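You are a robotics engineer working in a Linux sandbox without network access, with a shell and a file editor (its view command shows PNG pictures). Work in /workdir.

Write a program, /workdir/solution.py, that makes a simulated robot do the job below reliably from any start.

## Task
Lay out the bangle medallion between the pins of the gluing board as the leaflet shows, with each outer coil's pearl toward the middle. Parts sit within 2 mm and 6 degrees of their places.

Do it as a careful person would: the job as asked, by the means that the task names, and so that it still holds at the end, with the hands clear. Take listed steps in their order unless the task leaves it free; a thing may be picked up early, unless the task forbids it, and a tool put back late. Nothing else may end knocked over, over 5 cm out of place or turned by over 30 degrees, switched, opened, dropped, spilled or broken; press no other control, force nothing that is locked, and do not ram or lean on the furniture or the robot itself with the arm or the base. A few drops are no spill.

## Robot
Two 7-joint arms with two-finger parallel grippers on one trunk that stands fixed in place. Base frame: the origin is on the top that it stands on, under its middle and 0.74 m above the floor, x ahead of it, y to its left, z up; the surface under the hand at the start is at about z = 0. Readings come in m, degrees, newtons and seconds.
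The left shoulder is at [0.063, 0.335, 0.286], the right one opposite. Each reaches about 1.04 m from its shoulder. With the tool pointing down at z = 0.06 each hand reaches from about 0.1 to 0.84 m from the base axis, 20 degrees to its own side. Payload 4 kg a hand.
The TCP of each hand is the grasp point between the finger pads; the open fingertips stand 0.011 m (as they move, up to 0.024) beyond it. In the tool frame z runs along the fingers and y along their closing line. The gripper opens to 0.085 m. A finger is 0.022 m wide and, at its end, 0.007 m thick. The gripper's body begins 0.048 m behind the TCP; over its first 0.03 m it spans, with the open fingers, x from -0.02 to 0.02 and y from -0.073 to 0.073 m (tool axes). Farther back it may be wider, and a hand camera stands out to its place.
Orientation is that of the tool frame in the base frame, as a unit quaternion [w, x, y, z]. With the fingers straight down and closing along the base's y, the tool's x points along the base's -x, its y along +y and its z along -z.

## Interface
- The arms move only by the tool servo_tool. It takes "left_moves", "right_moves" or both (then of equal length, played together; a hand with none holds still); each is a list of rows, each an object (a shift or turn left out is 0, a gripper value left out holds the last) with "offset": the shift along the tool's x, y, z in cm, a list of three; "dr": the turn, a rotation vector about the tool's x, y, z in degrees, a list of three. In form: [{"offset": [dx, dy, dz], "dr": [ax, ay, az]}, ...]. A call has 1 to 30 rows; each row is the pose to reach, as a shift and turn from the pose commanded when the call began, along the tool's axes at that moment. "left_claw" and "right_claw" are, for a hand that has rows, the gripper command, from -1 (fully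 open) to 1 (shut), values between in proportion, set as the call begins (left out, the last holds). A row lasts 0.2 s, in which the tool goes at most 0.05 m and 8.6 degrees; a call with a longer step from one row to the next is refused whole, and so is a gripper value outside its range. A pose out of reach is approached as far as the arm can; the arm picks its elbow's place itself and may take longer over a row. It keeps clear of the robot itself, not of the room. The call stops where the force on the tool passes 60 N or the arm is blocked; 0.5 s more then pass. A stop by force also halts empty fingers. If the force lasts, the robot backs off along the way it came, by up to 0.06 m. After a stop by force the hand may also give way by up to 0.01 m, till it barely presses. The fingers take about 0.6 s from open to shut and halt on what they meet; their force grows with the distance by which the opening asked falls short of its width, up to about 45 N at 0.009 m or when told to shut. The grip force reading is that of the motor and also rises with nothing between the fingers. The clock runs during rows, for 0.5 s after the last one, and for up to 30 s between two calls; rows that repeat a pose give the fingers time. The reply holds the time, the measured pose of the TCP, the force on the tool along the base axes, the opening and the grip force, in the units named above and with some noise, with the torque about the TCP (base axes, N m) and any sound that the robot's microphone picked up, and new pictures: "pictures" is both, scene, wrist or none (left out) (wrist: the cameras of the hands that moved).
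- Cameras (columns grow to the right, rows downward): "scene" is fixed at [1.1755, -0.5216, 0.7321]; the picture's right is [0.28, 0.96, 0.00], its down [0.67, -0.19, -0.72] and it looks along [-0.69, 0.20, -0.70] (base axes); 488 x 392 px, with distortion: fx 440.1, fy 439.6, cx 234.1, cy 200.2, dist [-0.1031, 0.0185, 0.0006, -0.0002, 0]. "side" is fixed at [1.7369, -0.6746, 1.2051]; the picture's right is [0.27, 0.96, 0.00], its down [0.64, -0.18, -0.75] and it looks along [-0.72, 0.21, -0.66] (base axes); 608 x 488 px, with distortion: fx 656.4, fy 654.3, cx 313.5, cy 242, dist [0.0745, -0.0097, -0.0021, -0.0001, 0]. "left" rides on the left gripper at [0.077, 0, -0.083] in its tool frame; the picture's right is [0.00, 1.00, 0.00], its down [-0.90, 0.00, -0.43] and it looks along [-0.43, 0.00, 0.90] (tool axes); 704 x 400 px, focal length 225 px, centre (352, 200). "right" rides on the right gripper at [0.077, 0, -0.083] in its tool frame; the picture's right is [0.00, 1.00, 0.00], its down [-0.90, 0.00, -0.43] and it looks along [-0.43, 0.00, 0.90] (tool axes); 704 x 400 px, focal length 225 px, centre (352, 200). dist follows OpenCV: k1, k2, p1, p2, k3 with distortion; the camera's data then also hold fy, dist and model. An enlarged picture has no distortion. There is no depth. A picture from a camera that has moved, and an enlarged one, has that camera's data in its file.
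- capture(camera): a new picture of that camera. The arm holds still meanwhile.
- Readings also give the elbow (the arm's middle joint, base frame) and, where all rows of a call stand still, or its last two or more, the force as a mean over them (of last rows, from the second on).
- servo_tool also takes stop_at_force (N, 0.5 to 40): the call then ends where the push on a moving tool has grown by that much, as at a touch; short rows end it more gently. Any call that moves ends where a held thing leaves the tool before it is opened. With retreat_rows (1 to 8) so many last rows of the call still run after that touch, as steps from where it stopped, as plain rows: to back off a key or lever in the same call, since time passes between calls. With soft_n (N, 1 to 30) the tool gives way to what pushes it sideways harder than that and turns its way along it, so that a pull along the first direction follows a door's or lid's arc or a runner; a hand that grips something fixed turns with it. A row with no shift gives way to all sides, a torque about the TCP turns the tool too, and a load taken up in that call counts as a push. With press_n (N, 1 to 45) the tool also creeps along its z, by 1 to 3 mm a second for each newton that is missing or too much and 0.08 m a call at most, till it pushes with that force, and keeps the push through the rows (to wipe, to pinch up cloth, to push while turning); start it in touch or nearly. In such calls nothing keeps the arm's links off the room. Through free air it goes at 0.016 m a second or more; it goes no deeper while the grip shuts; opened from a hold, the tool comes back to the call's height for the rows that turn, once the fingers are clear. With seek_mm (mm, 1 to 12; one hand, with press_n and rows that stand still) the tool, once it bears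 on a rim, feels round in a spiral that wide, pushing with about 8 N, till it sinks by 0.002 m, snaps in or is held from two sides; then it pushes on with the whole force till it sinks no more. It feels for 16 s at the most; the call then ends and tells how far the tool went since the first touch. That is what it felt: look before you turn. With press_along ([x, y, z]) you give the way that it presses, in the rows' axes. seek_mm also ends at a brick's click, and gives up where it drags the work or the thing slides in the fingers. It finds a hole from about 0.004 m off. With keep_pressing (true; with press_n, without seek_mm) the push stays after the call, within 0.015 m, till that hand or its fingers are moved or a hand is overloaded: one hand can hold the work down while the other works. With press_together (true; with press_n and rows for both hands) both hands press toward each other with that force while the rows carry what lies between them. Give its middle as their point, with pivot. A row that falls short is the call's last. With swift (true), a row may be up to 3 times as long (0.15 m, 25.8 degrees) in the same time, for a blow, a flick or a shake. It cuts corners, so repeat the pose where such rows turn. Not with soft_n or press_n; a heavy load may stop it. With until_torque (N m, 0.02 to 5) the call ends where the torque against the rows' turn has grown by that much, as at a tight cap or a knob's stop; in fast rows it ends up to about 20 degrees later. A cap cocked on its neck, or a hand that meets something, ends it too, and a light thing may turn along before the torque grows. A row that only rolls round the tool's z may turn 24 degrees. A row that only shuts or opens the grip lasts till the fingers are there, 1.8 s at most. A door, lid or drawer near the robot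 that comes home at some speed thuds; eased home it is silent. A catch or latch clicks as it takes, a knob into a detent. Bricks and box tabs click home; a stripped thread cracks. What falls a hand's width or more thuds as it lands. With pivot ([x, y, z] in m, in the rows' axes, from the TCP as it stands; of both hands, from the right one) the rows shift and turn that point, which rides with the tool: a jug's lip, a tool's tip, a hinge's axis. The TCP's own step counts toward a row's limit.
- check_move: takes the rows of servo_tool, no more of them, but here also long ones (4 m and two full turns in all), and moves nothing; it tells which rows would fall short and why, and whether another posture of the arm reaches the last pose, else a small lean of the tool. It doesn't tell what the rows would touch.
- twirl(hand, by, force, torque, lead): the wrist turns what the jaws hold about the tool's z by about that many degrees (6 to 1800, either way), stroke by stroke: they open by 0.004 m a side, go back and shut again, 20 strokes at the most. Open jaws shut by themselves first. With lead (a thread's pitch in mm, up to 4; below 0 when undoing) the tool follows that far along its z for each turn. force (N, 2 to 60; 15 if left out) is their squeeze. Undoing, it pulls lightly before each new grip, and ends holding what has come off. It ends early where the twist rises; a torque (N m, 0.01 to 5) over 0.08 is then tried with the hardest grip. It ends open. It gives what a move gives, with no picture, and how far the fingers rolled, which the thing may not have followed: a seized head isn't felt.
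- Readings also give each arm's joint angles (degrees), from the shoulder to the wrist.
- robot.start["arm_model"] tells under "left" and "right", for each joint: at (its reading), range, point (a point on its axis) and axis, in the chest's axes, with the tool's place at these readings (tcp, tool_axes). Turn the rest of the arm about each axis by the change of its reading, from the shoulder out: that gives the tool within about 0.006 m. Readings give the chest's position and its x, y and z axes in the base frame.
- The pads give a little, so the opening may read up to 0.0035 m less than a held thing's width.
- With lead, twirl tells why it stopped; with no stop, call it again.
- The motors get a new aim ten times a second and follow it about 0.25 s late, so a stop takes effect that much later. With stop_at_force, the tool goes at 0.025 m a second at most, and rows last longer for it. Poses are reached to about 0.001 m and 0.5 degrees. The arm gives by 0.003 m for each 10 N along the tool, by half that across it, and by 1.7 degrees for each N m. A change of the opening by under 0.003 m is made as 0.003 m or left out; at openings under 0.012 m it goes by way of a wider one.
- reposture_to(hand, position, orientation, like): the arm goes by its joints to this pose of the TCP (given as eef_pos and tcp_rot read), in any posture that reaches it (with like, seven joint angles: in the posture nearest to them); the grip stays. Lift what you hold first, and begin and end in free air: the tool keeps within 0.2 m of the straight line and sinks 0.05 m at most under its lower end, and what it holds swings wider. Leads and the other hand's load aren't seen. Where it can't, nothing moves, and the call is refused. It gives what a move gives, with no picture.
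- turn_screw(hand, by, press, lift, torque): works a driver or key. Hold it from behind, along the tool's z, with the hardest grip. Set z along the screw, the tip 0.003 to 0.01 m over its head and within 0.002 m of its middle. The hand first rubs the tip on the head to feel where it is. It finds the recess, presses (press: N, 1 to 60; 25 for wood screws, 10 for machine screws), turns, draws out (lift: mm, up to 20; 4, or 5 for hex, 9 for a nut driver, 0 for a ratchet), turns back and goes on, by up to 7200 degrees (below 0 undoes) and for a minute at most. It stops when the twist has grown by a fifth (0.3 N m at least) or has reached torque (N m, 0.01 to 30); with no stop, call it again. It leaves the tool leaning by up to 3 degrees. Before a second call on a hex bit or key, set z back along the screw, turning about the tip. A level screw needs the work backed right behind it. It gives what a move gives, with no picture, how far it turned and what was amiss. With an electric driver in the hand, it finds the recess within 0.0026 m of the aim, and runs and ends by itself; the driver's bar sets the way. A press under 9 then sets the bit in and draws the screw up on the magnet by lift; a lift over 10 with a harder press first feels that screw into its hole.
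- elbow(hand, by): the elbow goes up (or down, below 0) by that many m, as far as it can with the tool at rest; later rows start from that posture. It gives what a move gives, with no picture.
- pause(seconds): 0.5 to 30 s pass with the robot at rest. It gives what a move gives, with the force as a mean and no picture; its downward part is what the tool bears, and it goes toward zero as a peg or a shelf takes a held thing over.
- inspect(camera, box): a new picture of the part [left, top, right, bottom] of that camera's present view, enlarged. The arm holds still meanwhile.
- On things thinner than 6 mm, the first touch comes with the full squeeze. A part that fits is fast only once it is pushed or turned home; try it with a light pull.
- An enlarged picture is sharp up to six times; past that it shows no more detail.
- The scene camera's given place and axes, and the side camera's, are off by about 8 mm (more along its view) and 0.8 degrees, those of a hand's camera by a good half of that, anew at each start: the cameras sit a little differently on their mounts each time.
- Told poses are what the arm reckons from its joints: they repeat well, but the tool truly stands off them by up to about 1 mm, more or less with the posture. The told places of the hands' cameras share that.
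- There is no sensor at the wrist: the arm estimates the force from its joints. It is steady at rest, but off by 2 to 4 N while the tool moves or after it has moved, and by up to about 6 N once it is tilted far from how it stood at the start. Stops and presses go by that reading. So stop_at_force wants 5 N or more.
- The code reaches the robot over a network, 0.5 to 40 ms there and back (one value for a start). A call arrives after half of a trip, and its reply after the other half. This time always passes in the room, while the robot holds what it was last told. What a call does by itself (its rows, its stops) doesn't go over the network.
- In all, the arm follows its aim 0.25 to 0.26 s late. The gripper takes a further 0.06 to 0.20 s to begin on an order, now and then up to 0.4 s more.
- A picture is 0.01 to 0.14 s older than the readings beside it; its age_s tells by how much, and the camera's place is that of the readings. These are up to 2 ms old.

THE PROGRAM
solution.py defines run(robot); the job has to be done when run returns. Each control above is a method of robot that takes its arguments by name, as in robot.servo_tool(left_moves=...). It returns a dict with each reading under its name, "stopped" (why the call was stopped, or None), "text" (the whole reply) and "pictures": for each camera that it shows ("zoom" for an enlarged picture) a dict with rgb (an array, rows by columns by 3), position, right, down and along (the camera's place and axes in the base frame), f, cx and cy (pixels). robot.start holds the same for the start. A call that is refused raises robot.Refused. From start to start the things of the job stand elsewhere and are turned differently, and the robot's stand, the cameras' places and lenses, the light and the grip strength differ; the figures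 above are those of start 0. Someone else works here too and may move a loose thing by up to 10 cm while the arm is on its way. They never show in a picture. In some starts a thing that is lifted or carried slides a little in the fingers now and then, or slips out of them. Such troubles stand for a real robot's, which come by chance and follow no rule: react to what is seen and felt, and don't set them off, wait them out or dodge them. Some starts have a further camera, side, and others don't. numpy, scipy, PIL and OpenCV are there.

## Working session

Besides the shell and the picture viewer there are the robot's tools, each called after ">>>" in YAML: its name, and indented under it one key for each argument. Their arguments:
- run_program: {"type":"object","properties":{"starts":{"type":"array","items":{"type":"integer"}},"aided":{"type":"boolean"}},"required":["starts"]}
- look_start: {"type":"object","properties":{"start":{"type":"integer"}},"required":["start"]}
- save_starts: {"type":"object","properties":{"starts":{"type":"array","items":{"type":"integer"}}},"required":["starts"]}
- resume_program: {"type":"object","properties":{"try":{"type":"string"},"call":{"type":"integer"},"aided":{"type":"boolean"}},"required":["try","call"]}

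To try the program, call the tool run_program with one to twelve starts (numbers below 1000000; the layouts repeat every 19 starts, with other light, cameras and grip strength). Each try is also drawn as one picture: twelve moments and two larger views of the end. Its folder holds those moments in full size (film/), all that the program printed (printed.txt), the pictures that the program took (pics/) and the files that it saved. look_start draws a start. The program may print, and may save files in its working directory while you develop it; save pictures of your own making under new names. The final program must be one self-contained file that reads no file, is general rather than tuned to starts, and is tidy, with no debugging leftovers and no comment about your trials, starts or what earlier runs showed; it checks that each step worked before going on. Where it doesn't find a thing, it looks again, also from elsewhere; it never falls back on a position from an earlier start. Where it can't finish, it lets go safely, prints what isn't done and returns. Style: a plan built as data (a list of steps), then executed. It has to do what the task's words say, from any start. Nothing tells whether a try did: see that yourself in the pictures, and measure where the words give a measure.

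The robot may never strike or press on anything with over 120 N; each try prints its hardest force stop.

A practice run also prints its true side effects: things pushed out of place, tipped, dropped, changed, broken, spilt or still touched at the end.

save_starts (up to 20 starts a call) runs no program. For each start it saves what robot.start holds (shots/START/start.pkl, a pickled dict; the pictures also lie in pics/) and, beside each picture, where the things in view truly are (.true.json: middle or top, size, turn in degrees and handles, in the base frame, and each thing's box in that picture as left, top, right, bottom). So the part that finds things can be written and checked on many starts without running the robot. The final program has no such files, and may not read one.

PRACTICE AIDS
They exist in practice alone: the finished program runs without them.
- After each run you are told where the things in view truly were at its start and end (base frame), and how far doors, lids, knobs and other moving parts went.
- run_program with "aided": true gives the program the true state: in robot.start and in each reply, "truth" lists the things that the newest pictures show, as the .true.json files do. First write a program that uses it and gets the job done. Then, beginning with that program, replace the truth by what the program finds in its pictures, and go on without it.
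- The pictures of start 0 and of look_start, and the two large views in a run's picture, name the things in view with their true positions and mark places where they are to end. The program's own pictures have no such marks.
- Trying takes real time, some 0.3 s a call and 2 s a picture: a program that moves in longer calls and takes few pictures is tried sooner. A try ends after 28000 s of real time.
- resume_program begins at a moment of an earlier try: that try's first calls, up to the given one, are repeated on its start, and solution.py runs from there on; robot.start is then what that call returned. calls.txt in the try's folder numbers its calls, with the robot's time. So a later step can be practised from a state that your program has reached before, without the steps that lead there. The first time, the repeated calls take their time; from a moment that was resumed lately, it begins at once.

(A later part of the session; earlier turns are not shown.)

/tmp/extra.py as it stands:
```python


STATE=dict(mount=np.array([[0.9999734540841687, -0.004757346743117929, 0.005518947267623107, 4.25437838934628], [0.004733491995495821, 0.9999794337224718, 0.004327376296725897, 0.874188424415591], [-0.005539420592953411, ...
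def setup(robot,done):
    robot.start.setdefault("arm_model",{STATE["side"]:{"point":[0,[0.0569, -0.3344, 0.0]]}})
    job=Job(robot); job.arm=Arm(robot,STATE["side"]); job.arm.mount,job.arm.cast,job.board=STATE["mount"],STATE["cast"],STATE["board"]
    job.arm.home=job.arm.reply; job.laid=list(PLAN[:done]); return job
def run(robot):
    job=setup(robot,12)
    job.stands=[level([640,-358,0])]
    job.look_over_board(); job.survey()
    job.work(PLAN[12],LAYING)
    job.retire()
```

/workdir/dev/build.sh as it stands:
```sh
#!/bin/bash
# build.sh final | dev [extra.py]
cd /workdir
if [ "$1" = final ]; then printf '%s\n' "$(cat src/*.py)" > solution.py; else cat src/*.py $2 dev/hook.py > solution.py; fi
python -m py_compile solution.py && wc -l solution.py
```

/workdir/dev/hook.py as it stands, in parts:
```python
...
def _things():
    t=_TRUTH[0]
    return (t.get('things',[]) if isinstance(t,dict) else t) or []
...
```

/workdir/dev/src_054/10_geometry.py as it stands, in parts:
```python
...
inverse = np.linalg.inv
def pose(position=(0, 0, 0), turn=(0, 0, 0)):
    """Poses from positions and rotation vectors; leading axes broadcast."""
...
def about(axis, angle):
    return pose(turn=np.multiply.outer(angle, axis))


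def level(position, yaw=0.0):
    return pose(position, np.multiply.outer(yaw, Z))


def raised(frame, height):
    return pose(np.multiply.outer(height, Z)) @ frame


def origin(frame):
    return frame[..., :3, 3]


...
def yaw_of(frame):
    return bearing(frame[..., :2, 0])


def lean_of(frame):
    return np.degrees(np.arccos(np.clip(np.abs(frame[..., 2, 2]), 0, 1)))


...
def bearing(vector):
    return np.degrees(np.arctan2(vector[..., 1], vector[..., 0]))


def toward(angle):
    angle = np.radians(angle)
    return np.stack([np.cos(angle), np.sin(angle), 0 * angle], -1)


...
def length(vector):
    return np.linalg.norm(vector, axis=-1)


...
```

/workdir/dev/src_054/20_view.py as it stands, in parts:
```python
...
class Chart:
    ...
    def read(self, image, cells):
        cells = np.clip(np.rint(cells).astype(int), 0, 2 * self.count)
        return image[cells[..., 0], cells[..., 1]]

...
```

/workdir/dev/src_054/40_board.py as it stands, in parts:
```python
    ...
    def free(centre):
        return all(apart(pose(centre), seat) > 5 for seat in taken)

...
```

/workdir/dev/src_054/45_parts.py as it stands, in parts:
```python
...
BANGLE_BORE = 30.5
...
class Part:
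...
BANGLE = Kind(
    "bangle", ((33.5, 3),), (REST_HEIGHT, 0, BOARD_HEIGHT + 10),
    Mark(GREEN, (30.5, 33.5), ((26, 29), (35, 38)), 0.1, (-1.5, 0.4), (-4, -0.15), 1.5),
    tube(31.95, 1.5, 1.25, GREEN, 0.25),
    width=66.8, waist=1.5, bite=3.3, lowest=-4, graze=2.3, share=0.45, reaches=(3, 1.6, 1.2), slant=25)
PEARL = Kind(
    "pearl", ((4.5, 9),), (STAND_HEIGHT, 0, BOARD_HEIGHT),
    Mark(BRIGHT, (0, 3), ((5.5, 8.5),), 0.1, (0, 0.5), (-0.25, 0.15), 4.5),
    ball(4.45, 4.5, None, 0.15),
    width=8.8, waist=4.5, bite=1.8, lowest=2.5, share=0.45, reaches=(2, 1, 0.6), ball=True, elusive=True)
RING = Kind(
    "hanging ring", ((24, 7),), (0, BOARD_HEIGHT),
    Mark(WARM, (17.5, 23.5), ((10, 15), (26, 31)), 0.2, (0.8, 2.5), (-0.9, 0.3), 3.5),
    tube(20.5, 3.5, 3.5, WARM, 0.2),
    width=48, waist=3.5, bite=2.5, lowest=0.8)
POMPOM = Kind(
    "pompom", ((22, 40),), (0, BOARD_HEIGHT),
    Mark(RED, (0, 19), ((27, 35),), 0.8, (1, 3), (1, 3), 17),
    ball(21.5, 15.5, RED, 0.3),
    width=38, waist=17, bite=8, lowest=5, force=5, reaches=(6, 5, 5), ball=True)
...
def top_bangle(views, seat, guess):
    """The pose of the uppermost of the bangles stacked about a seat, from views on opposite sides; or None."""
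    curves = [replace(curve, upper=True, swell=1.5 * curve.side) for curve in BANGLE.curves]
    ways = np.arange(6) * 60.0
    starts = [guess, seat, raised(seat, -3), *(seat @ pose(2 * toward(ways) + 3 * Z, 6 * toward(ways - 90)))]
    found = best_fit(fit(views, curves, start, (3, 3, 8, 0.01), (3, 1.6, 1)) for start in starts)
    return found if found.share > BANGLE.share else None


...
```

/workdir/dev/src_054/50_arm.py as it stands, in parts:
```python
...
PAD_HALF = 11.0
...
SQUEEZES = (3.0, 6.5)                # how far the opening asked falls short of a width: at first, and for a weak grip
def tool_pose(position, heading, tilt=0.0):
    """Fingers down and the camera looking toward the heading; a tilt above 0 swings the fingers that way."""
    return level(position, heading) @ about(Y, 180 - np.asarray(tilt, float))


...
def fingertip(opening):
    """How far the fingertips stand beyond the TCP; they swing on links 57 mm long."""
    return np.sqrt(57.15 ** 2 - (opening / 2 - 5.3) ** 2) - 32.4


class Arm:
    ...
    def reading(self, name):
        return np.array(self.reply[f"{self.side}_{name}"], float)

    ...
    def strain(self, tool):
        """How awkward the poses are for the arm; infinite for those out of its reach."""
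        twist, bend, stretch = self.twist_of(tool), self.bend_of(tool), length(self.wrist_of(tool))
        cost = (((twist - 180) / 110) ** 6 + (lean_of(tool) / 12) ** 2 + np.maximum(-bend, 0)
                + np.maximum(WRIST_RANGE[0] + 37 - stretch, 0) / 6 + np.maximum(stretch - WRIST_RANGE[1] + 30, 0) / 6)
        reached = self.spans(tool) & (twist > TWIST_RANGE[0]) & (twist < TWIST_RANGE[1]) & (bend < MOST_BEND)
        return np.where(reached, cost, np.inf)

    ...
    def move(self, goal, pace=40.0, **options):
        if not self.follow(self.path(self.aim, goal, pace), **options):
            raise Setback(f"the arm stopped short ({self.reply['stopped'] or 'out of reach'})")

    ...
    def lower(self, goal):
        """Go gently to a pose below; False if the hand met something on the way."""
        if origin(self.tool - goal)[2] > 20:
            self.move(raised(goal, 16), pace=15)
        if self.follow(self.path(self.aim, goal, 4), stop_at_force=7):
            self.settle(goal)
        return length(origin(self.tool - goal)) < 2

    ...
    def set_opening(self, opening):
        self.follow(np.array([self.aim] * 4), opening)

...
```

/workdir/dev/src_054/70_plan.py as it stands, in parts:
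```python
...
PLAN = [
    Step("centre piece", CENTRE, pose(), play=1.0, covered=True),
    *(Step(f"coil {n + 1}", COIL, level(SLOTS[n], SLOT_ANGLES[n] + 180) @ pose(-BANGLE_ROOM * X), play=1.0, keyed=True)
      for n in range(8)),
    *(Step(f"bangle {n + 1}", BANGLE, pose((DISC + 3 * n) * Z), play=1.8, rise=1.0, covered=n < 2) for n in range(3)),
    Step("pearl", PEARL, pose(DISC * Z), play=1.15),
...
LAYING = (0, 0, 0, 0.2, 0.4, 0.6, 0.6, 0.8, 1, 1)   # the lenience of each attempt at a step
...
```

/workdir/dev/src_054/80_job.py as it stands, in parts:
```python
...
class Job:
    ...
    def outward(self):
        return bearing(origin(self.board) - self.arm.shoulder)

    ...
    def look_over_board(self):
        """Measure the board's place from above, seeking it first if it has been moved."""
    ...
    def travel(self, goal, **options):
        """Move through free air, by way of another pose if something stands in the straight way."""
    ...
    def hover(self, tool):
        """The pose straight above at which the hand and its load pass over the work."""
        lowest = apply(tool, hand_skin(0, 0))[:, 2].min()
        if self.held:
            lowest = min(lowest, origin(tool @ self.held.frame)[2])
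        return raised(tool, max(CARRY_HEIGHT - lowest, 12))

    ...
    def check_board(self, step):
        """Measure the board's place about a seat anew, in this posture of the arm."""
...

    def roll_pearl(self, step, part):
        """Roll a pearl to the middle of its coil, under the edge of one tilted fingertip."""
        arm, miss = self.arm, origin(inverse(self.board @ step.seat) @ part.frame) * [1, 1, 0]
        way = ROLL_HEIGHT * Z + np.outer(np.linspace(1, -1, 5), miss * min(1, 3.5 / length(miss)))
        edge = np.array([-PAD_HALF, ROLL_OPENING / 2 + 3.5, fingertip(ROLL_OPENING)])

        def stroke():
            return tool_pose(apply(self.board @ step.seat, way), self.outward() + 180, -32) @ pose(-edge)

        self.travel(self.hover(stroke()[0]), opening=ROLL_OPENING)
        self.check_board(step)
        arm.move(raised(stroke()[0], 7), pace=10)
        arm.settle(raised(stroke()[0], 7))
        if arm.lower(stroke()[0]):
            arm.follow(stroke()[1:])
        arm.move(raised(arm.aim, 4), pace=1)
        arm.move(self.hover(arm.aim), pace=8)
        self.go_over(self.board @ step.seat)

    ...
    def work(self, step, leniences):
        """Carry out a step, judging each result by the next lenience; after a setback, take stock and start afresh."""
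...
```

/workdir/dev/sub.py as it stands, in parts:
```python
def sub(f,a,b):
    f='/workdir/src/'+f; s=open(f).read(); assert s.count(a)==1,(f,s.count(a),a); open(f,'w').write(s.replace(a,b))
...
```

View /workdir/dev/a.png

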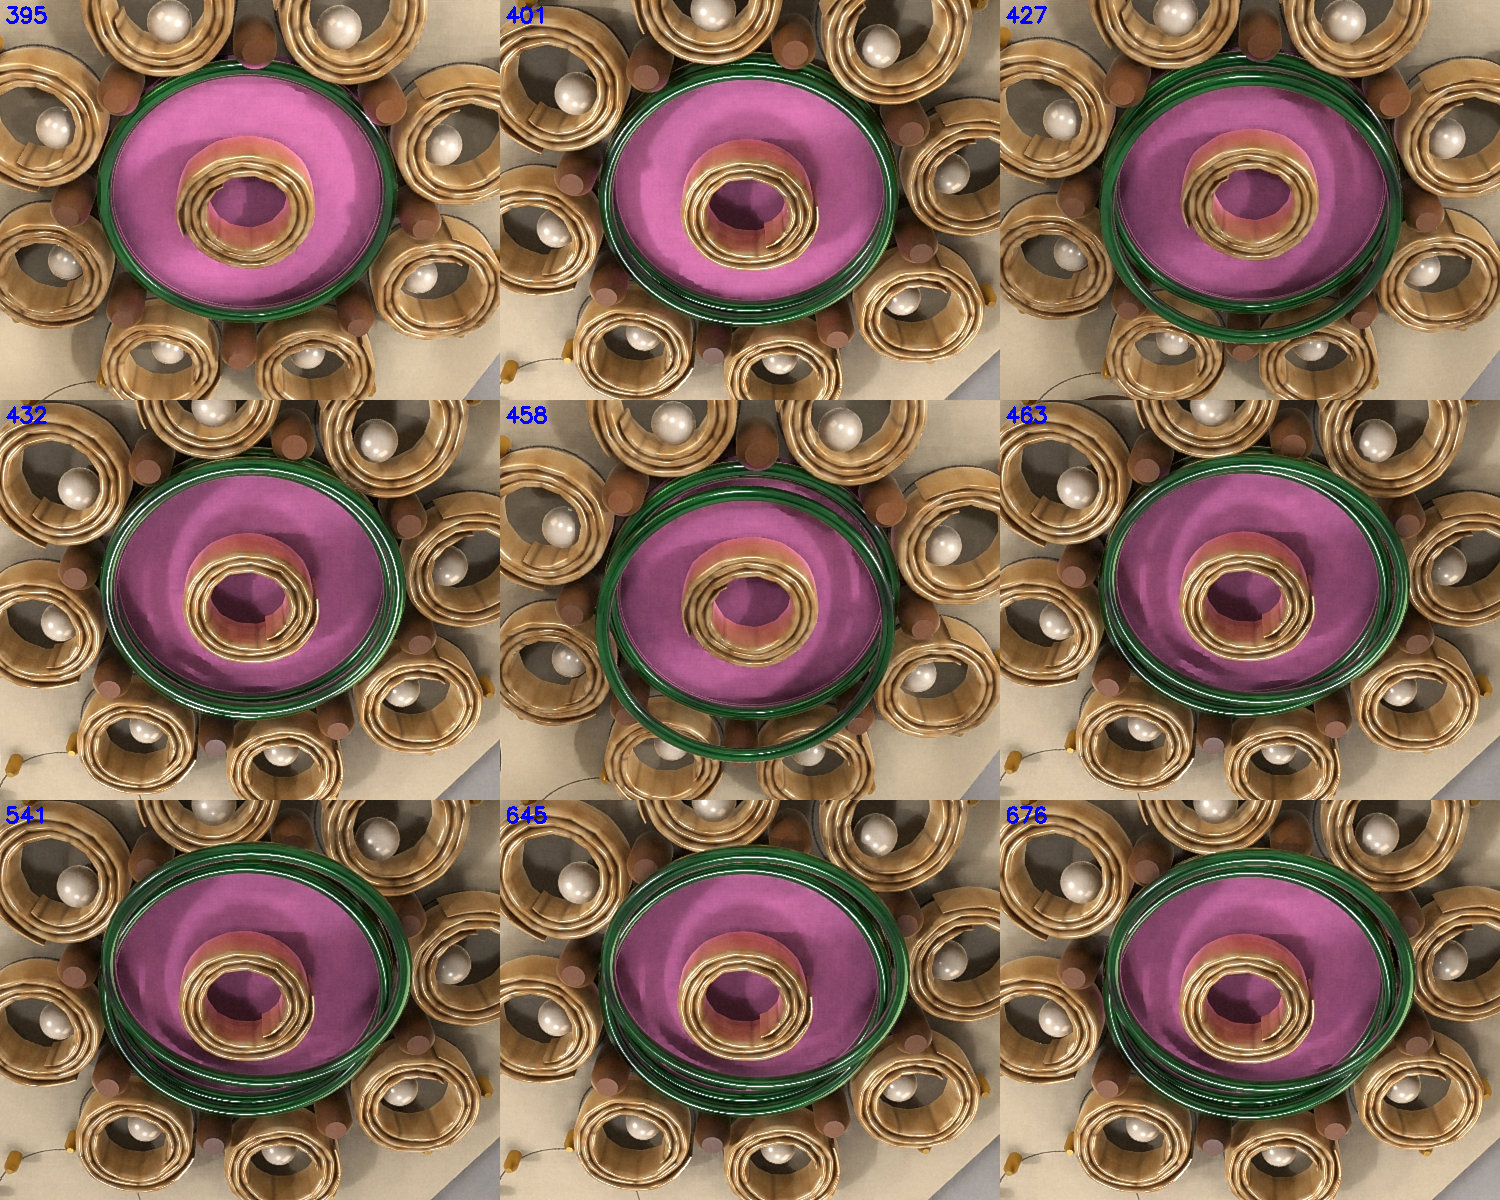

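```bash
cd /workdir; dev/build.sh dev; sed -n '/^def hand_skin/,/^class/p;/^PINS/,/^$/p' src/*.py | head -60; cat dev/x5.py | head -50
```

```text
1702 solution.py
PINS = np.array([(*pin[:2], *size) for pins, size in (
    (THICK_PINS, (4.2, 10.5)), (THICK_PINS, (3.2, 13)), (THIN_PINS, (1.6, 5.5)), ([POST], (16, 5.5))) for pin in pins])
PRINTED_CIRCLES = [(np.zeros(3), 33.4), (POST, 23.9), (NEST, 19.9), *((slot, 14.9) for slot in SLOTS)]

def hand_skin(closed, opened):
    """Points on the hand, in the tool frame, that cover its fingers from one opening to the other."""
    tip, pad = fingertip(closed), (-PAD_HALF, PAD_HALF)
    finger = np.vstack([box_skin(3, pad, (closed / 2, opened / 2 + 7), (tip - 7, tip)),
                        box_skin(5, pad, (closed / 2, opened / 2 + 7), (-20, tip - 10)),
                        box_skin(4, (-8, 8), (opened / 2 + 10, opened / 2 + 13.5), (-20, tip - 7)),
                        box_skin(14, (-14, 14), (closed / 2, opened / 2 + 24), (-40, -20)),
                        box_skin(20, (-20, 20), (closed / 2, opened / 2 + 33), (-60, -40)),
                        box_skin(20, (-20, 20), (0, min(opened / 2 + 43, 73)), (-100, -60))])
    return np.vstack([finger, finger * [1, -1, 1], HAND_BODY])


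def stereo_points(first, second):
    """The places of the features that two views share."""
    finder = cv2.SIFT_create(contrastThreshold=0.02)
    features = [finder.detectAndCompute(cv2.cvtColor(view.rgb, cv2.COLOR_RGB2GRAY), None) for view in (first, second)]
    if min(len(keys) for keys, _ in features) < 2:
        return np.zeros((0, 3))
    pairs = np.array([(*features[0][0][best.queryIdx].pt, *features[1][0][best.trainIdx].pt)
                      for best, other in cv2.BFMatcher().knnMatch(features[0][1], features[1][1], 2)
                      if best.distance < 0.8 * other.distance]).reshape(-1, 4)
    rays, other_rays, base = first.rays(pairs[:, :2]), second.rays(pairs[:, 2:]), origin(second.camera - first.camera)
    normals = np.cross(rays, other_rays)
    ranges = (np.cross(base, other_rays) * normals).sum(1) / (length(normals) ** 2 + 1e-12)
    agree = np.abs((unit(np.cross(base, rays)) * other_rays).sum(1)) < 0.005
    return (origin(first.camera) + ranges[:, None] * rays)[agree & (ranges > 100) & (ranges < 800)]


def find_leaflet(points):
    """The frame of the middle of the leaning sheet's foot, x pointing out of it, and its doubt sideways; or None."""
    points = points[(points[:, 2] > 25) & (points[:, 2] < LEAFLET_SIZE[2])]
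    if len(points) < 25:
        return None
    yaws = np.arange(0, 360, 0.5)
    fronts = toward(yaws) @ points.T + points[:, 2] / LEAFLET_SLOPE
    support = np.array([(np.abs(row - row[:, None]) < 5).sum(1) for row in fronts])
    best, example = np.unravel_index(support.argmax(), support.shape)
    on_sheet = np.abs(fronts[best] - fronts[best, example]) < 7
    along = points[on_sheet] @ toward(yaws[best] + 90)
    along = along[np.abs(along - np.median(along)) < 0.75 * LEAFLET_SIZE[1]]
    if len(along) < 25:
        return None
    middle = [np.median(fronts[best, on_sheet]), (along.max() + along.min()) / 2, 0]
    return about(Z, yaws[best]) @ pose(middle), max(LEAFLET_PRINT - np.ptp(along), 0) / 2


def find_rest(view, bangle):
    """The frame of the dark bar under a bangle, x along it; None if it lies on none."""
    frames = lattice(np.arange(-90, 90, 2), np.arange(-20, 21, 2))
    frames = level([*origin(bangle)[:2], 0], frames[:, 0]) @ pose(np.outer(frames[:, 1], Y))
    left, bar, right = (
        np.nan_to_num(view.colours(apply(frames, lattice(np.arange(-39, 40, 6), across, [7]))) @ BRIGHT,
                      nan=5).mean(1) for across in ((27, 30, 36), (-23, -20, 0, 20, 23), (-27, -30, -36)))
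    contrast = (left + right) / 2 - bar - np.abs(left - right) / 4
    return frames[contrast.argmax()] if contrast.max() > 0.35 else None

def run(robot):
    job=setup(robot,12)
    job.stands=[level([640,-358,0])]
    job.look_over_board(); job.survey()
    job.work(PLAN[12],LAYING)
    job.retire()
```

>>> run_program:
  starts: [110]
  aided: true

```text
start 110: the program ran to its end; ended at 706 s after 635 calls; force stops 0; side effects: none; picture: runs/056_start110/film.png
truly, at the start (base frame, m): pink centre piece middle [0.473, -0.239, 0.006], turned 173.0 degrees; pearl coil middle [0.662, -0.471, 0.005], turned -61.0 degrees; pearl coil middle [0.741, -0.49, 0.005], turned -166.0 degrees; pearl coil middle [0.626, -0.512, 0.005], turned -122.0 degrees; pearl coil middle [0.717, -0.55, 0.005], turned 6.0 degrees; pearl coil middle [0.574, -0.549, 0.005], turned 84.0 degrees; pearl coil middle [0.646, -0.595, 0.005], turned -110.0 degrees; pearl coil middle [0.526, -0.593, 0.005], turned 118.0 degrees; pearl coil middle [0.588, -0.689, 0.005], turned 28.0 degrees; thin bangle middle [0.373, -0.186, 0.018], turned 138.0 degrees; thin bangle middle [0.307, -0.259, 0.018], turned 138.0 degrees; thin bangle middle [0.241, -0.332, 0.018], turned 138.0 degrees; loose pearl middle [0.417, -0.342, 0.017], turned 131.0 degrees; hanging ring middle [0.31, -0.396, 0.004], turned 135.0 degrees; tight pompom middle [0.219, -0.45, 0.017], turned -161.0 degrees; medallion leaflet middle [0.325, -0.711, 0.133], turned 131.0 degrees
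truly, at the end (base frame, m): pink centre piece middle [0.496, -0.45, 0.024], turned 151.0 degrees; pearl coil middle [0.531, -0.486, 0.023], turned -43.0 degrees; pearl coil middle [0.531, -0.416, 0.023], turned 48.0 degrees; pearl coil middle [0.496, -0.5, 0.023], turned -89.0 degrees; pearl coil middle [0.447, -0.451, 0.023], turned 180.0 degrees; pearl coil middle [0.497, -0.402, 0.023], turned 89.0 degrees; pearl coil middle [0.546, -0.451, 0.023], turned 1.0 degrees; pearl coil middle [0.462, -0.486, 0.023], turned -138.0 degrees; pearl coil middle [0.462, -0.416, 0.024], turned 135.0 degrees; thin bangle middle [0.497, -0.451, 0.027], turned 103.0 degrees; thin bangle middle [0.496, -0.45, 0.021], turned 92.0 degrees; thin bangle middle [0.497, -0.451, 0.024], turned 115.0 degrees; loose pearl middle [0.497, -0.451, 0.024], turned 116.0 degrees; hanging ring middle [0.433, -0.514, 0.022], turned 121.0 degrees; tight pompom middle [0.557, -0.39, 0.035], turned -114.0 degrees; gluing board middle [0.496, -0.451, 0.016], turned 135.0 degrees
coil 2: the fingers closed on nothing.
coil 7: the arm stopped short (stopped in row 5 (right hand): the held thing left the tool; the commanded pose is now the measured one).
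bangle 1: it doesn't lie on its seat yet.
The medallion is laid out.
real 459 s, 220 pictures
```

```bash
cd /workdir; grep -m2 "^mount\|^survey" runs/056_start110/trace.txt | cut -c1-520; grep -l "def setup" dev/*.py; sed -n 1,14p dev/x4.py | cut -c1-200; grep -m1 "view 0" runs/056_start110/trace.txt; sed -n '420,428p;446,458p' runs/055_start110/calls.txt | tr '\n' ';'; sed -n '/^def top_bangle/,/^def find_foot/p' src/45_parts.py | head -3 >/dev/null
```

```text
mount [-1.42 -0.48 -4.64 -0.15 -0.19 -0.08] board [ 496.72 -450.36   17.96] -135.02 cast [ 0.   -0.03  0.03]
survey cpu 10.1 ce(473,-234,0) co(715,-547,0) co(589,-689,0) co(527,-592,0) co(574,-548,0) co(663,-469,0) co(627,-512,0) co(742,-489,0) co(648,-593,0) ba(242,-330,16) ba(307,-258,16) ba(373,-184,16) pe(418,-340,12) ha(310,-395,0) po(220,-449,0) leaflet ([404.0, -650.0, 0.0, 0.0, 0.0, 42.0], 2) rests 3
dev/mkres.py
def run(robot):
    job=setup(robot,15); arm=job.arm; step=PLAN[12]; job.laid.remove(step)
    def see():
        job.loose=[Part(PEARL,job.board@step.seat,traced=True)]
        part=job.find(step); job.measure(step,part); seated(step,job.board,part.frame,0)
        m=origin(inverse(job.board@step.seat)@part.frame); print(m.round(1),end=' '); return part,m
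    for way in (20,110,200,290,65):
        part,m=see()
        fake=replace(step,seat=step.seat@pose(3.5*toward(way)))
        job.roll_pearl(fake,part)
        print('->',(3.5*toward(way)).round(1),end=' ')
        for _ in range(3):
            part,m=see()
            if length(m[:2])<1.2: break
  view 0 seek_board c6 t11 p[ 498.6 -442.5  257.7] h75 tw89 lean0 wr534 q [-10  22   6  88  -2  70 -88] F [-0.9  0.   0.8] op 85.3/0
420 458.0 s inspect;421 458.0 s inspect;422 459.2 s servo_tool;423 459.2 s inspect;424 460.7 s servo_tool;425 460.7 s inspect;426 460.8 s inspect;427 463.6 s servo_tool;428 466.4 s servo_tool;446 485.5 s inspect;447 485.5 s inspect;448 486.7 s servo_tool;449 486.7 s inspect;450 488.3 s servo_tool;451 488.3 s inspect;452 488.3 s inspect;453 491.1 s servo_tool;454 493.8 s servo_tool;455 493.8 s inspect;456 493.9 s inspect;457 496.7 s servo_tool;458 496.7 s inspect;
```

```bash
cd /workdir/dev; cat > x13.py <<'E'


def setup(robot):
    job = Job(robot); arm = job.arm = Arm(robot, 'right')
    arm.mount, arm.cast = pose((-1.42, -0.48, -4.64), (-0.15, -0.19, -0.08)), np.array([0, -0.03, 0.03])
    arm.home = np.array([-10, 17, 6, 82, -2, 78, -88.])
    job.board = level((496.7, -450.4, 18), -135.02); job.laid = list(PLAN[:11]); job.leaflet = (level((404, -650, 0), 42), 2)
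    job.loose = [Part(BANGLE, job.board @ PLAN[11].seat, True), Part(PEARL, level((418, -340, 12)), True), Part(RING, level((310, -395, 0))), Part(POMPOM, level((220, -449, 0)))]
    job.stands = [level((418, -340, 0))]
    job.look_over_board()
    return job


def tell(job):
    B = [t for t in _things() if t['name'] == 'gluing board']
    b = 1000 * np.array(B[0]['centre']) if B else origin(job.board)
    return 'board %s ' % b[:2].round() + ' '.join('%s/%s' % ((1000 * np.array(t['centre']) - b + [0, 0, 16]).round().astype(int), t['tilt']) for t in _things() if t['name'] == 'thin bangle' and length(1000 * np.array(t['centre']) - b) < 40)


def run(robot):
    job = setup(robot); free = job.free_bangle
    def logged(step, part):
        m = part.frame; d = origin(m - job.board @ step.seat)
        print(tell(job), '| seen', d.round(1), 'lean %.1f low side %.0f' % (lean_of(m), bearing(m[:3, 2])), 'push %.0f' % bearing(-d + 25 * m[:3, 2])); free(step, part)
    job.free_bangle = logged
    job.work(PLAN[11], LAYING[:4]); print(tell(job))
E
./build.sh dev dev/x13.py
```

```text
1728 solution.py
```

>>> resume_program:
  try: "055_start110"
  call: 447
  aided: true

```text
start 110: the program ran to its end; ended at 632 s after 130 calls; force stops 0; side effects: none; picture: runs/057_start110/film.png
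truly, at the start (base frame, m): pink centre piece middle [0.473, -0.239, 0.006], turned 173.0 degrees; pearl coil middle [0.662, -0.471, 0.005], turned -61.0 degrees; pearl coil middle [0.741, -0.49, 0.005], turned -166.0 degrees; pearl coil middle [0.626, -0.512, 0.005], turned -122.0 degrees; pearl coil middle [0.717, -0.55, 0.005], turned 6.0 degrees; pearl coil middle [0.574, -0.549, 0.005], turned 84.0 degrees; pearl coil middle [0.646, -0.595, 0.005], turned -110.0 degrees; pearl coil middle [0.526, -0.593, 0.005], turned 118.0 degrees; pearl coil middle [0.588, -0.689, 0.005], turned 28.0 degrees; thin bangle middle [0.373, -0.186, 0.018], turned 138.0 degrees; thin bangle middle [0.307, -0.259, 0.018], turned 138.0 degrees; thin bangle middle [0.241, -0.332, 0.018], turned 138.0 degrees; loose pearl middle [0.417, -0.342, 0.017], turned 131.0 degrees; hanging ring middle [0.31, -0.396, 0.004], turned 135.0 degrees; tight pompom middle [0.219, -0.45, 0.017], turned -161.0 degrees; medallion leaflet middle [0.325, -0.711, 0.133], turned 131.0 degrees
truly, at the end (base frame, m): pink centre piece middle [0.503, -0.436, 0.024], turned 143.0 degrees; pearl coil middle [0.551, -0.438, 0.023], turned 0.0 degrees; pearl coil middle [0.502, -0.387, 0.023], turned 91.0 degrees; pearl coil middle [0.536, -0.473, 0.023], turned -47.0 degrees; pearl coil middle [0.467, -0.403, 0.023], turned 136.0 degrees; pearl coil middle [0.502, -0.487, 0.023], turned -90.0 degrees; pearl coil middle [0.537, -0.402, 0.023], turned 45.0 degrees; pearl coil middle [0.467, -0.472, 0.023], turned -137.0 degrees; pearl coil middle [0.453, -0.438, 0.023], turned -179.0 degrees; thin bangle middle [0.5, -0.442, 0.029], turned 98.0 degrees; thin bangle middle [0.502, -0.437, 0.021], turned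 94.0 degrees; thin bangle middle [0.503, -0.436, 0.024], turned 120.0 degrees; loose pearl middle [0.417, -0.342, 0.017], turned 131.0 degrees; hanging ring middle [0.31, -0.396, 0.004], turned 135.0 degrees; tight pompom middle [0.219, -0.45, 0.017], turned -161.0 degrees; gluing board middle [0.502, -0.437, 0.016], turned 135.0 degrees
board [ 496. -453.] [-4 -6 29]/11 [ 0 -1 21]/0 [-1  1 24]/0 | seen [-0.9  0.3 -3.1] lean 0.6 low side -152 push -32
bangle 3: it doesn't lie on its seat yet.
board [ 496. -453.] [-5 -6 29]/12 [ 0 -1 21]/0 [-1  1 24]/0 | seen [-4.5 -6.6  2.8] lean 12.0 low side 63 push 59
bangle 3: it doesn't lie on its seat yet.
board [ 498. -448.] [-3 -6 29]/12 [ 0 -1 21]/0 [ 0  1 24]/0 | seen [-3.5 -6.5  2.6] lean 11.8 low side 64 push 63
bangle 3: it doesn't lie on its seat yet.
board [ 500. -442.] [-2 -6 29]/12 [ 0  0 21]/0 [ 1  1 24]/0 | seen [-2.4 -6.3  2.6] lean 11.3 low side 65 push 68
bangle 3: it doesn't lie on its seat yet.
board [ 502. -437.] [-2 -5 29]/11 [ 0  0 21]/0 [ 1  1 24]/0
real 85 s, 51 pictures
```

>>> resume_program:
  try: "055_start110"
  call: 515
  aided: true

```text
start 110: the program ran to its end; ended at 617 s after 50 calls; force stops 0; side effects: none; picture: runs/058_start110/film.png
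truly, at the start (base frame, m): pink centre piece middle [0.473, -0.239, 0.006], turned 173.0 degrees; pearl coil middle [0.662, -0.471, 0.005], turned -61.0 degrees; pearl coil middle [0.741, -0.49, 0.005], turned -166.0 degrees; pearl coil middle [0.626, -0.512, 0.005], turned -122.0 degrees; pearl coil middle [0.717, -0.55, 0.005], turned 6.0 degrees; pearl coil middle [0.574, -0.549, 0.005], turned 84.0 degrees; pearl coil middle [0.646, -0.595, 0.005], turned -110.0 degrees; pearl coil middle [0.526, -0.593, 0.005], turned 118.0 degrees; pearl coil middle [0.588, -0.689, 0.005], turned 28.0 degrees; thin bangle middle [0.373, -0.186, 0.018], turned 138.0 degrees; thin bangle middle [0.307, -0.259, 0.018], turned 138.0 degrees; thin bangle middle [0.241, -0.332, 0.018], turned 138.0 degrees; loose pearl middle [0.417, -0.342, 0.017], turned 131.0 degrees; hanging ring middle [0.31, -0.396, 0.004], turned 135.0 degrees; tight pompom middle [0.219, -0.45, 0.017], turned -161.0 degrees; medallion leaflet middle [0.325, -0.711, 0.133], turned 131.0 degrees
truly, at the end (base frame, m): pink centre piece middle [0.501, -0.442, 0.024], turned 144.0 degrees; pearl coil middle [0.55, -0.442, 0.023], turned 0.0 degrees; pearl coil middle [0.501, -0.392, 0.023], turned 90.0 degrees; pearl coil middle [0.535, -0.477, 0.023], turned -47.0 degrees; pearl coil middle [0.466, -0.407, 0.023], turned 136.0 degrees; pearl coil middle [0.5, -0.491, 0.023], turned -89.0 degrees; pearl coil middle [0.536, -0.406, 0.023], turned 45.0 degrees; pearl coil middle [0.465, -0.476, 0.023], turned -137.0 degrees; pearl coil middle [0.451, -0.442, 0.023], turned -180.0 degrees; thin bangle middle [0.5, -0.442, 0.027], turned 97.0 degrees; thin bangle middle [0.501, -0.442, 0.021], turned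 93.0 degrees; thin bangle middle [0.501, -0.442, 0.024], turned 121.0 degrees; hanging ring middle [0.31, -0.396, 0.004], turned 135.0 degrees; tight pompom middle [0.219, -0.45, 0.017], turned -161.0 degrees; gluing board middle [0.501, -0.442, 0.016], turned 135.0 degrees; pearl stand middle [0.417, -0.342, 0.007], turned 131.0 degrees
board [ 501. -442.] [-3 -5 29]/11 [ 0  0 21]/0 [ 0  2 24]/0 | seen [ 0.4  0.7 -3.3] lean 2.0 low side -133 push -128
bangle 3: it doesn't lie on its seat yet.
board [ 501. -442.] [-1  0 27]/0 [ 0  0 21]/0 [ 0  0 24]/0
real 31 s, 20 pictures
```

```bash
cd /workdir/dev; cat > e.py <<'E'
from sub import *
sub('45_parts.py','''    ways = np.arange(6) * 60.0
    starts = [guess, seat, raised(seat, -3), *(seat @ pose(2 * toward(ways) + 3 * Z, 6 * toward(ways - 90)))]
''','''    starts = [guess, seat, raised(seat, -3)]
    for shift, lean, ways in ((2, 6, np.arange(0, 360, 60)), (6.5, 12, np.arange(0, 360, 36))):
        starts += list(seat @ pose(shift * toward(ways) + 3 * Z, lean * toward(ways - 90)))
''')
sub('80_job.py','''    def roll_pearl(self, step, part):
''','''    def lift_bangle(self, step, part):
        """Spread the fingers inside a bangle that is caught, lift it free and set it level on its seat."""
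        arm, lying = self.arm, inverse(self.board) @ part.frame
        spread = 2 * (np.sqrt(BANGLE_BORE ** 2 - PAD_HALF ** 2) - 7)
        self.travel(tool_pose(origin(self.board) + 65 * Z, self.outward() + 180), opening=spread - 7)
        self.check_board(step)
        seat, frame = self.board @ step.seat, self.board @ lying
        headings = bearing(origin(seat - frame) + 25 * frame[:3, 2]) + np.array([0, 180])
        holds = tool_pose((fingertip(spread) - 0.7) * Z, headings)
        hold = holds[arm.strain(pose(origin(seat)) @ holds).argmin()]
        grip = frame @ about(Z, -yaw_of(frame)) @ hold
        self.travel(self.hover(grip))
        if arm.lower(grip):
            arm.set_opening(spread + SQUEEZES[0] + 1)
            arm.move(raised(arm.aim, 6), pace=3)
            arm.move(raised(pose(origin(seat)) @ hold, 8), pace=3)
            arm.lower(raised(pose(origin(seat)) @ hold, 1.2))
            arm.set_opening(spread - 6)
        arm.move(self.hover(arm.aim), pace=8)

    def roll_pearl(self, step, part):
''')
E
python e.py; python - <<'E'
s=open('x13.py').read()
s=s.replace("free = job.free_bangle","free = job.lift_bangle; so = job.arm.set_opening\n    job.arm.set_opening = lambda o: (so(o), print('  op %.1f -> %.1f/%.0f' % (o, job.arm.opening, job.arm.reading('gripper_force')), end=''))")
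open('x13.py','w').write(s)
E
./build.sh dev dev/x13.py
```

```text
1750 solution.py
```

>>> resume_program:
  try: "055_start110"
  call: 447
  aided: true

```text
start 110: the program ran to its end; ended at 546 s after 57 calls; force stops 0; side effects: none; picture: runs/059_start110/film.png
truly, at the start (base frame, m): pink centre piece middle [0.473, -0.239, 0.006], turned 173.0 degrees; pearl coil middle [0.662, -0.471, 0.005], turned -61.0 degrees; pearl coil middle [0.741, -0.49, 0.005], turned -166.0 degrees; pearl coil middle [0.626, -0.512, 0.005], turned -122.0 degrees; pearl coil middle [0.717, -0.55, 0.005], turned 6.0 degrees; pearl coil middle [0.574, -0.549, 0.005], turned 84.0 degrees; pearl coil middle [0.646, -0.595, 0.005], turned -110.0 degrees; pearl coil middle [0.526, -0.593, 0.005], turned 118.0 degrees; pearl coil middle [0.588, -0.689, 0.005], turned 28.0 degrees; thin bangle middle [0.373, -0.186, 0.018], turned 138.0 degrees; thin bangle middle [0.307, -0.259, 0.018], turned 138.0 degrees; thin bangle middle [0.241, -0.332, 0.018], turned 138.0 degrees; loose pearl middle [0.417, -0.342, 0.017], turned 131.0 degrees; hanging ring middle [0.31, -0.396, 0.004], turned 135.0 degrees; tight pompom middle [0.219, -0.45, 0.017], turned -161.0 degrees; medallion leaflet middle [0.325, -0.711, 0.133], turned 131.0 degrees
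truly, at the end (base frame, m): pink centre piece middle [0.496, -0.453, 0.024], turned 144.0 degrees; pearl coil middle [0.545, -0.453, 0.023], turned 1.0 degrees; pearl coil middle [0.496, -0.403, 0.023], turned 90.0 degrees; pearl coil middle [0.53, -0.488, 0.023], turned -47.0 degrees; pearl coil middle [0.461, -0.418, 0.023], turned 136.0 degrees; pearl coil middle [0.496, -0.502, 0.023], turned -89.0 degrees; pearl coil middle [0.53, -0.417, 0.023], turned 45.0 degrees; pearl coil middle [0.46, -0.487, 0.023], turned -137.0 degrees; pearl coil middle [0.446, -0.453, 0.023], turned -180.0 degrees; thin bangle middle [0.496, -0.452, 0.027], turned 97.0 degrees; thin bangle middle [0.496, -0.454, 0.021], turned 94.0 degrees; thin bangle middle [0.495, -0.452, 0.024], turned 121.0 degrees; hanging ring middle [0.31, -0.396, 0.004], turned 135.0 degrees; tight pompom middle [0.219, -0.45, 0.017], turned -161.0 degrees; gluing board middle [0.496, -0.453, 0.016], turned 135.0 degrees; pearl stand middle [0.417, -0.342, 0.007], turned 131.0 degrees
board [ 496. -453.] [-4 -6 29]/11 [ 0 -1 21]/0 [-1  1 24]/0 | seen [-0.9  0.4 -3.1] lean 0.6 low side -157 push -33
bangle 3: it doesn't lie on its seat yet.
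board [ 496. -453.] [-5 -6 29]/12 [ 0 -1 21]/0 [-1  1 24]/0 | seen [-4.1 -6.3  2.8] lean 11.8 low side 62 push 59
  op 46.9 -> 47.2/0  op 36.9 -> 37.1/0board [ 496. -453.] [ 0  1 27]/0 [ 0 -1 21]/0 [-1  1 24]/0
real 30 s, 21 pictures
```

>>> resume_program:
  try: "055_start110"
  call: 515
  aided: true

```text
start 110: the program ran to its end; ended at 597 s after 31 calls; force stops 0; side effects: none; picture: runs/060_start110/film.png
truly, at the start (base frame, m): pink centre piece middle [0.473, -0.239, 0.006], turned 173.0 degrees; pearl coil middle [0.662, -0.471, 0.005], turned -61.0 degrees; pearl coil middle [0.741, -0.49, 0.005], turned -166.0 degrees; pearl coil middle [0.626, -0.512, 0.005], turned -122.0 degrees; pearl coil middle [0.717, -0.55, 0.005], turned 6.0 degrees; pearl coil middle [0.574, -0.549, 0.005], turned 84.0 degrees; pearl coil middle [0.646, -0.595, 0.005], turned -110.0 degrees; pearl coil middle [0.526, -0.593, 0.005], turned 118.0 degrees; pearl coil middle [0.588, -0.689, 0.005], turned 28.0 degrees; thin bangle middle [0.373, -0.186, 0.018], turned 138.0 degrees; thin bangle middle [0.307, -0.259, 0.018], turned 138.0 degrees; thin bangle middle [0.241, -0.332, 0.018], turned 138.0 degrees; loose pearl middle [0.417, -0.342, 0.017], turned 131.0 degrees; hanging ring middle [0.31, -0.396, 0.004], turned 135.0 degrees; tight pompom middle [0.219, -0.45, 0.017], turned -161.0 degrees; medallion leaflet middle [0.325, -0.711, 0.133], turned 131.0 degrees
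truly, at the end (base frame, m): pink centre piece middle [0.501, -0.442, 0.024], turned 144.0 degrees; pearl coil middle [0.55, -0.442, 0.023], turned 0.0 degrees; pearl coil middle [0.501, -0.392, 0.023], turned 90.0 degrees; pearl coil middle [0.535, -0.477, 0.023], turned -47.0 degrees; pearl coil middle [0.466, -0.407, 0.023], turned 136.0 degrees; pearl coil middle [0.5, -0.491, 0.023], turned -89.0 degrees; pearl coil middle [0.536, -0.406, 0.023], turned 45.0 degrees; pearl coil middle [0.465, -0.476, 0.023], turned -137.0 degrees; pearl coil middle [0.451, -0.442, 0.023], turned -180.0 degrees; thin bangle middle [0.501, -0.442, 0.027], turned 98.0 degrees; thin bangle middle [0.501, -0.442, 0.021], turned 93.0 degrees; thin bangle middle [0.502, -0.441, 0.024], turned 122.0 degrees; hanging ring middle [0.31, -0.396, 0.004], turned 135.0 degrees; tight pompom middle [0.219, -0.45, 0.017], turned -161.0 degrees; gluing board middle [0.501, -0.442, 0.016], turned 135.0 degrees; pearl stand middle [0.417, -0.342, 0.007], turned 131.0 degrees
board [ 501. -442.] [-3 -5 29]/11 [ 0  0 21]/0 [ 0  2 24]/0 | seen [-2.5 -5.8  2.3] lean 11.1 low side 70 push 68
  op 46.9 -> 47.2/0  op 36.9 -> 37.1/0board [ 501. -442.] [ 0  0 27]/0 [ 0  0 21]/0 [ 1  1 24]/0
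real 16 s, 11 pictures
```

>>> resume_program:
  try: "055_start110"
  call: 421
  aided: true

```text
start 110: the program ran to its end; ended at 1035 s after 430 calls; force stops 0; side effects: none; picture: runs/061_start110/film.png
truly, at the start (base frame, m): pink centre piece middle [0.473, -0.239, 0.006], turned 173.0 degrees; pearl coil middle [0.662, -0.471, 0.005], turned -61.0 degrees; pearl coil middle [0.741, -0.49, 0.005], turned -166.0 degrees; pearl coil middle [0.626, -0.512, 0.005], turned -122.0 degrees; pearl coil middle [0.717, -0.55, 0.005], turned 6.0 degrees; pearl coil middle [0.574, -0.549, 0.005], turned 84.0 degrees; pearl coil middle [0.646, -0.595, 0.005], turned -110.0 degrees; pearl coil middle [0.526, -0.593, 0.005], turned 118.0 degrees; pearl coil middle [0.588, -0.689, 0.005], turned 28.0 degrees; thin bangle middle [0.373, -0.186, 0.018], turned 138.0 degrees; thin bangle middle [0.307, -0.259, 0.018], turned 138.0 degrees; thin bangle middle [0.241, -0.332, 0.018], turned 138.0 degrees; loose pearl middle [0.417, -0.342, 0.017], turned 131.0 degrees; hanging ring middle [0.31, -0.396, 0.004], turned 135.0 degrees; tight pompom middle [0.219, -0.45, 0.017], turned -161.0 degrees; medallion leaflet middle [0.325, -0.711, 0.133], turned 131.0 degrees
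truly, at the end (base frame, m): pink centre piece middle [0.496, -0.452, 0.024], turned 144.0 degrees; pearl coil middle [0.545, -0.453, 0.023], turned 1.0 degrees; pearl coil middle [0.496, -0.403, 0.023], turned 90.0 degrees; pearl coil middle [0.53, -0.487, 0.023], turned -47.0 degrees; pearl coil middle [0.461, -0.418, 0.023], turned 136.0 degrees; pearl coil middle [0.496, -0.502, 0.023], turned -89.0 degrees; pearl coil middle [0.53, -0.417, 0.023], turned 45.0 degrees; pearl coil middle [0.461, -0.487, 0.023], turned -137.0 degrees; pearl coil middle [0.447, -0.452, 0.023], turned -180.0 degrees; thin bangle middle [0.493, -0.456, 0.029], turned 100.0 degrees; thin bangle middle [0.496, -0.453, 0.021], turned 94.0 degrees; thin bangle middle [0.496, -0.451, 0.024], turned 121.0 degrees; loose pearl middle [0.417, -0.342, 0.017], turned 131.0 degrees; hanging ring middle [0.31, -0.396, 0.004], turned 135.0 degrees; tight pompom middle [0.219, -0.45, 0.017], turned -161.0 degrees; gluing board middle [0.496, -0.453, 0.016], turned 135.0 degrees
board [ 496. -453.] [-2 -3 29]/8 [ 0  0 21]/0 [ 1  1 24]/0 | seen [ 1.2  0.8 -3.5] lean 0.6 low side -56 push -136
bangle 3: it doesn't lie on its seat yet.
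bangle 3: no loose bangle is in sight.
bangle 3: no loose bangle is in sight.
bangle 3: no loose bangle is in sight.
bangle 3: no loose bangle is in sight.
bangle 3: no loose bangle is in sight.
bangle 3: no loose bangle is in sight.
bangle 3: no loose bangle is in sight.
bangle 3: no loose bangle is in sight.
bangle 3: no loose bangle is in sight.
bangle 3: no loose bangle is in sight.
646, in run
    job.work(PLAN[11], LAYING[:4]); print(tell(job))
    ~~~~~~~~^^^^^^^^^^^^^^^^^^^^^^
  File "solution.py", line 1734, in _l
    _STEP[0]=step.name; _say('==',step.name); return _work(self,step,strict)
                                                     ~~~~~^^^^^^^^^^^^^^^^^^
  File "solution.py", line 1549, in work
    part = self.find(step)
  File "solution.py", line 1707, in g
    try: r=f(self,*a,**k)
           ~^^^^^^^^^^^^^
  File "solution.py", line 1295, in find
    raise Setback(f"no loose {step.kind.name} is in sight")
<run_path>.Setback: no loose bangle is in sight

real 400 s, 213 pictures
```

```bash
cd /workdir; ls; ls dev | head -150; wc -l src/*.py; cat dev/build.sh
```

```text
__pycache__
dev
pics
runs
shots
solution.py
src
start0
a.png
b.png
b1.png
ba0.pkl
ba0.py
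bl.pkl
build.sh
coil011.pkl
coilcal.pkl
cp.pkl
crop.py
e.py
env.py
exp1.py
final_check.py
final_v1.py
final_v2.py
final_v3.py
final_v4.py
gr.py
hook.py
lay.py
leaflet.png
lib0.py
m1.png
m2.png
marks.pkl
mkres.py
pics.py
pins.py
polar.npy
q.py
rect.py
show.py
sp.py
sp2.py
src_030
src_038
src_054
sub.py
t1.py
t10.py
t100.py
t101.py
t102.py
t103.py
t104.py
t11.py
t12.py
t13.py
t14.py
t15.py
t16.py
t17.py
t18.py
t19.py
t2.py
t20.py
t21.py
t22.py
t23.py
t3.py
t30.py
t31.py
t32.py
t33.py
t34.py
t35.py
t36.py
t37.py
t4.py
t40.py
t41.py
t42.py
t43.py
t44.py
t45.py
t46.py
t47.py
t48.py
t5.py
t50.py
t51.py
t52.py
t53.py
t54.py
t55.py
t56.py
t57.py
t58.py
t59.py
t6.py
t60.py
t61.py
t62.py
t63.py
t64.py
t65.py
t66.py
t67.py
t68.py
t69.py
t7.py
t70.py
t71.py
t72.py
t73.py
t74.py
t75.py
t76.py
t77.py
t78.py
t79.py
t8.py
t80.py
t9.py
t90.py
t91.py
t92.py
t93.py
t94.py
t95.py
t96.py
t97.py
t98.py
t99.py
tr.sh
ut.py
x1.py
x10.py
x11.py
x12.py
x13.py
x2.py
x3.py
x4.py
x5.py
x9.py
   19 src/00_head.py
   79 src/10_geometry.py
   96 src/20_view.py
   91 src/30_fit.py
   85 src/40_board.py
  224 src/45_parts.py
  208 src/50_arm.py
  113 src/60_ground.py
   41 src/70_plan.py
  663 src/80_job.py
 1619 total
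#!/bin/bash
# build.sh final | dev [extra.py]
cd /workdir
if [ "$1" = final ]; then printf '%s\n' "$(cat src/*.py)" > solution.py; else cat src/*.py $2 dev/hook.py > solution.py; fi
python -m py_compile solution.py && wc -l solution.py
```

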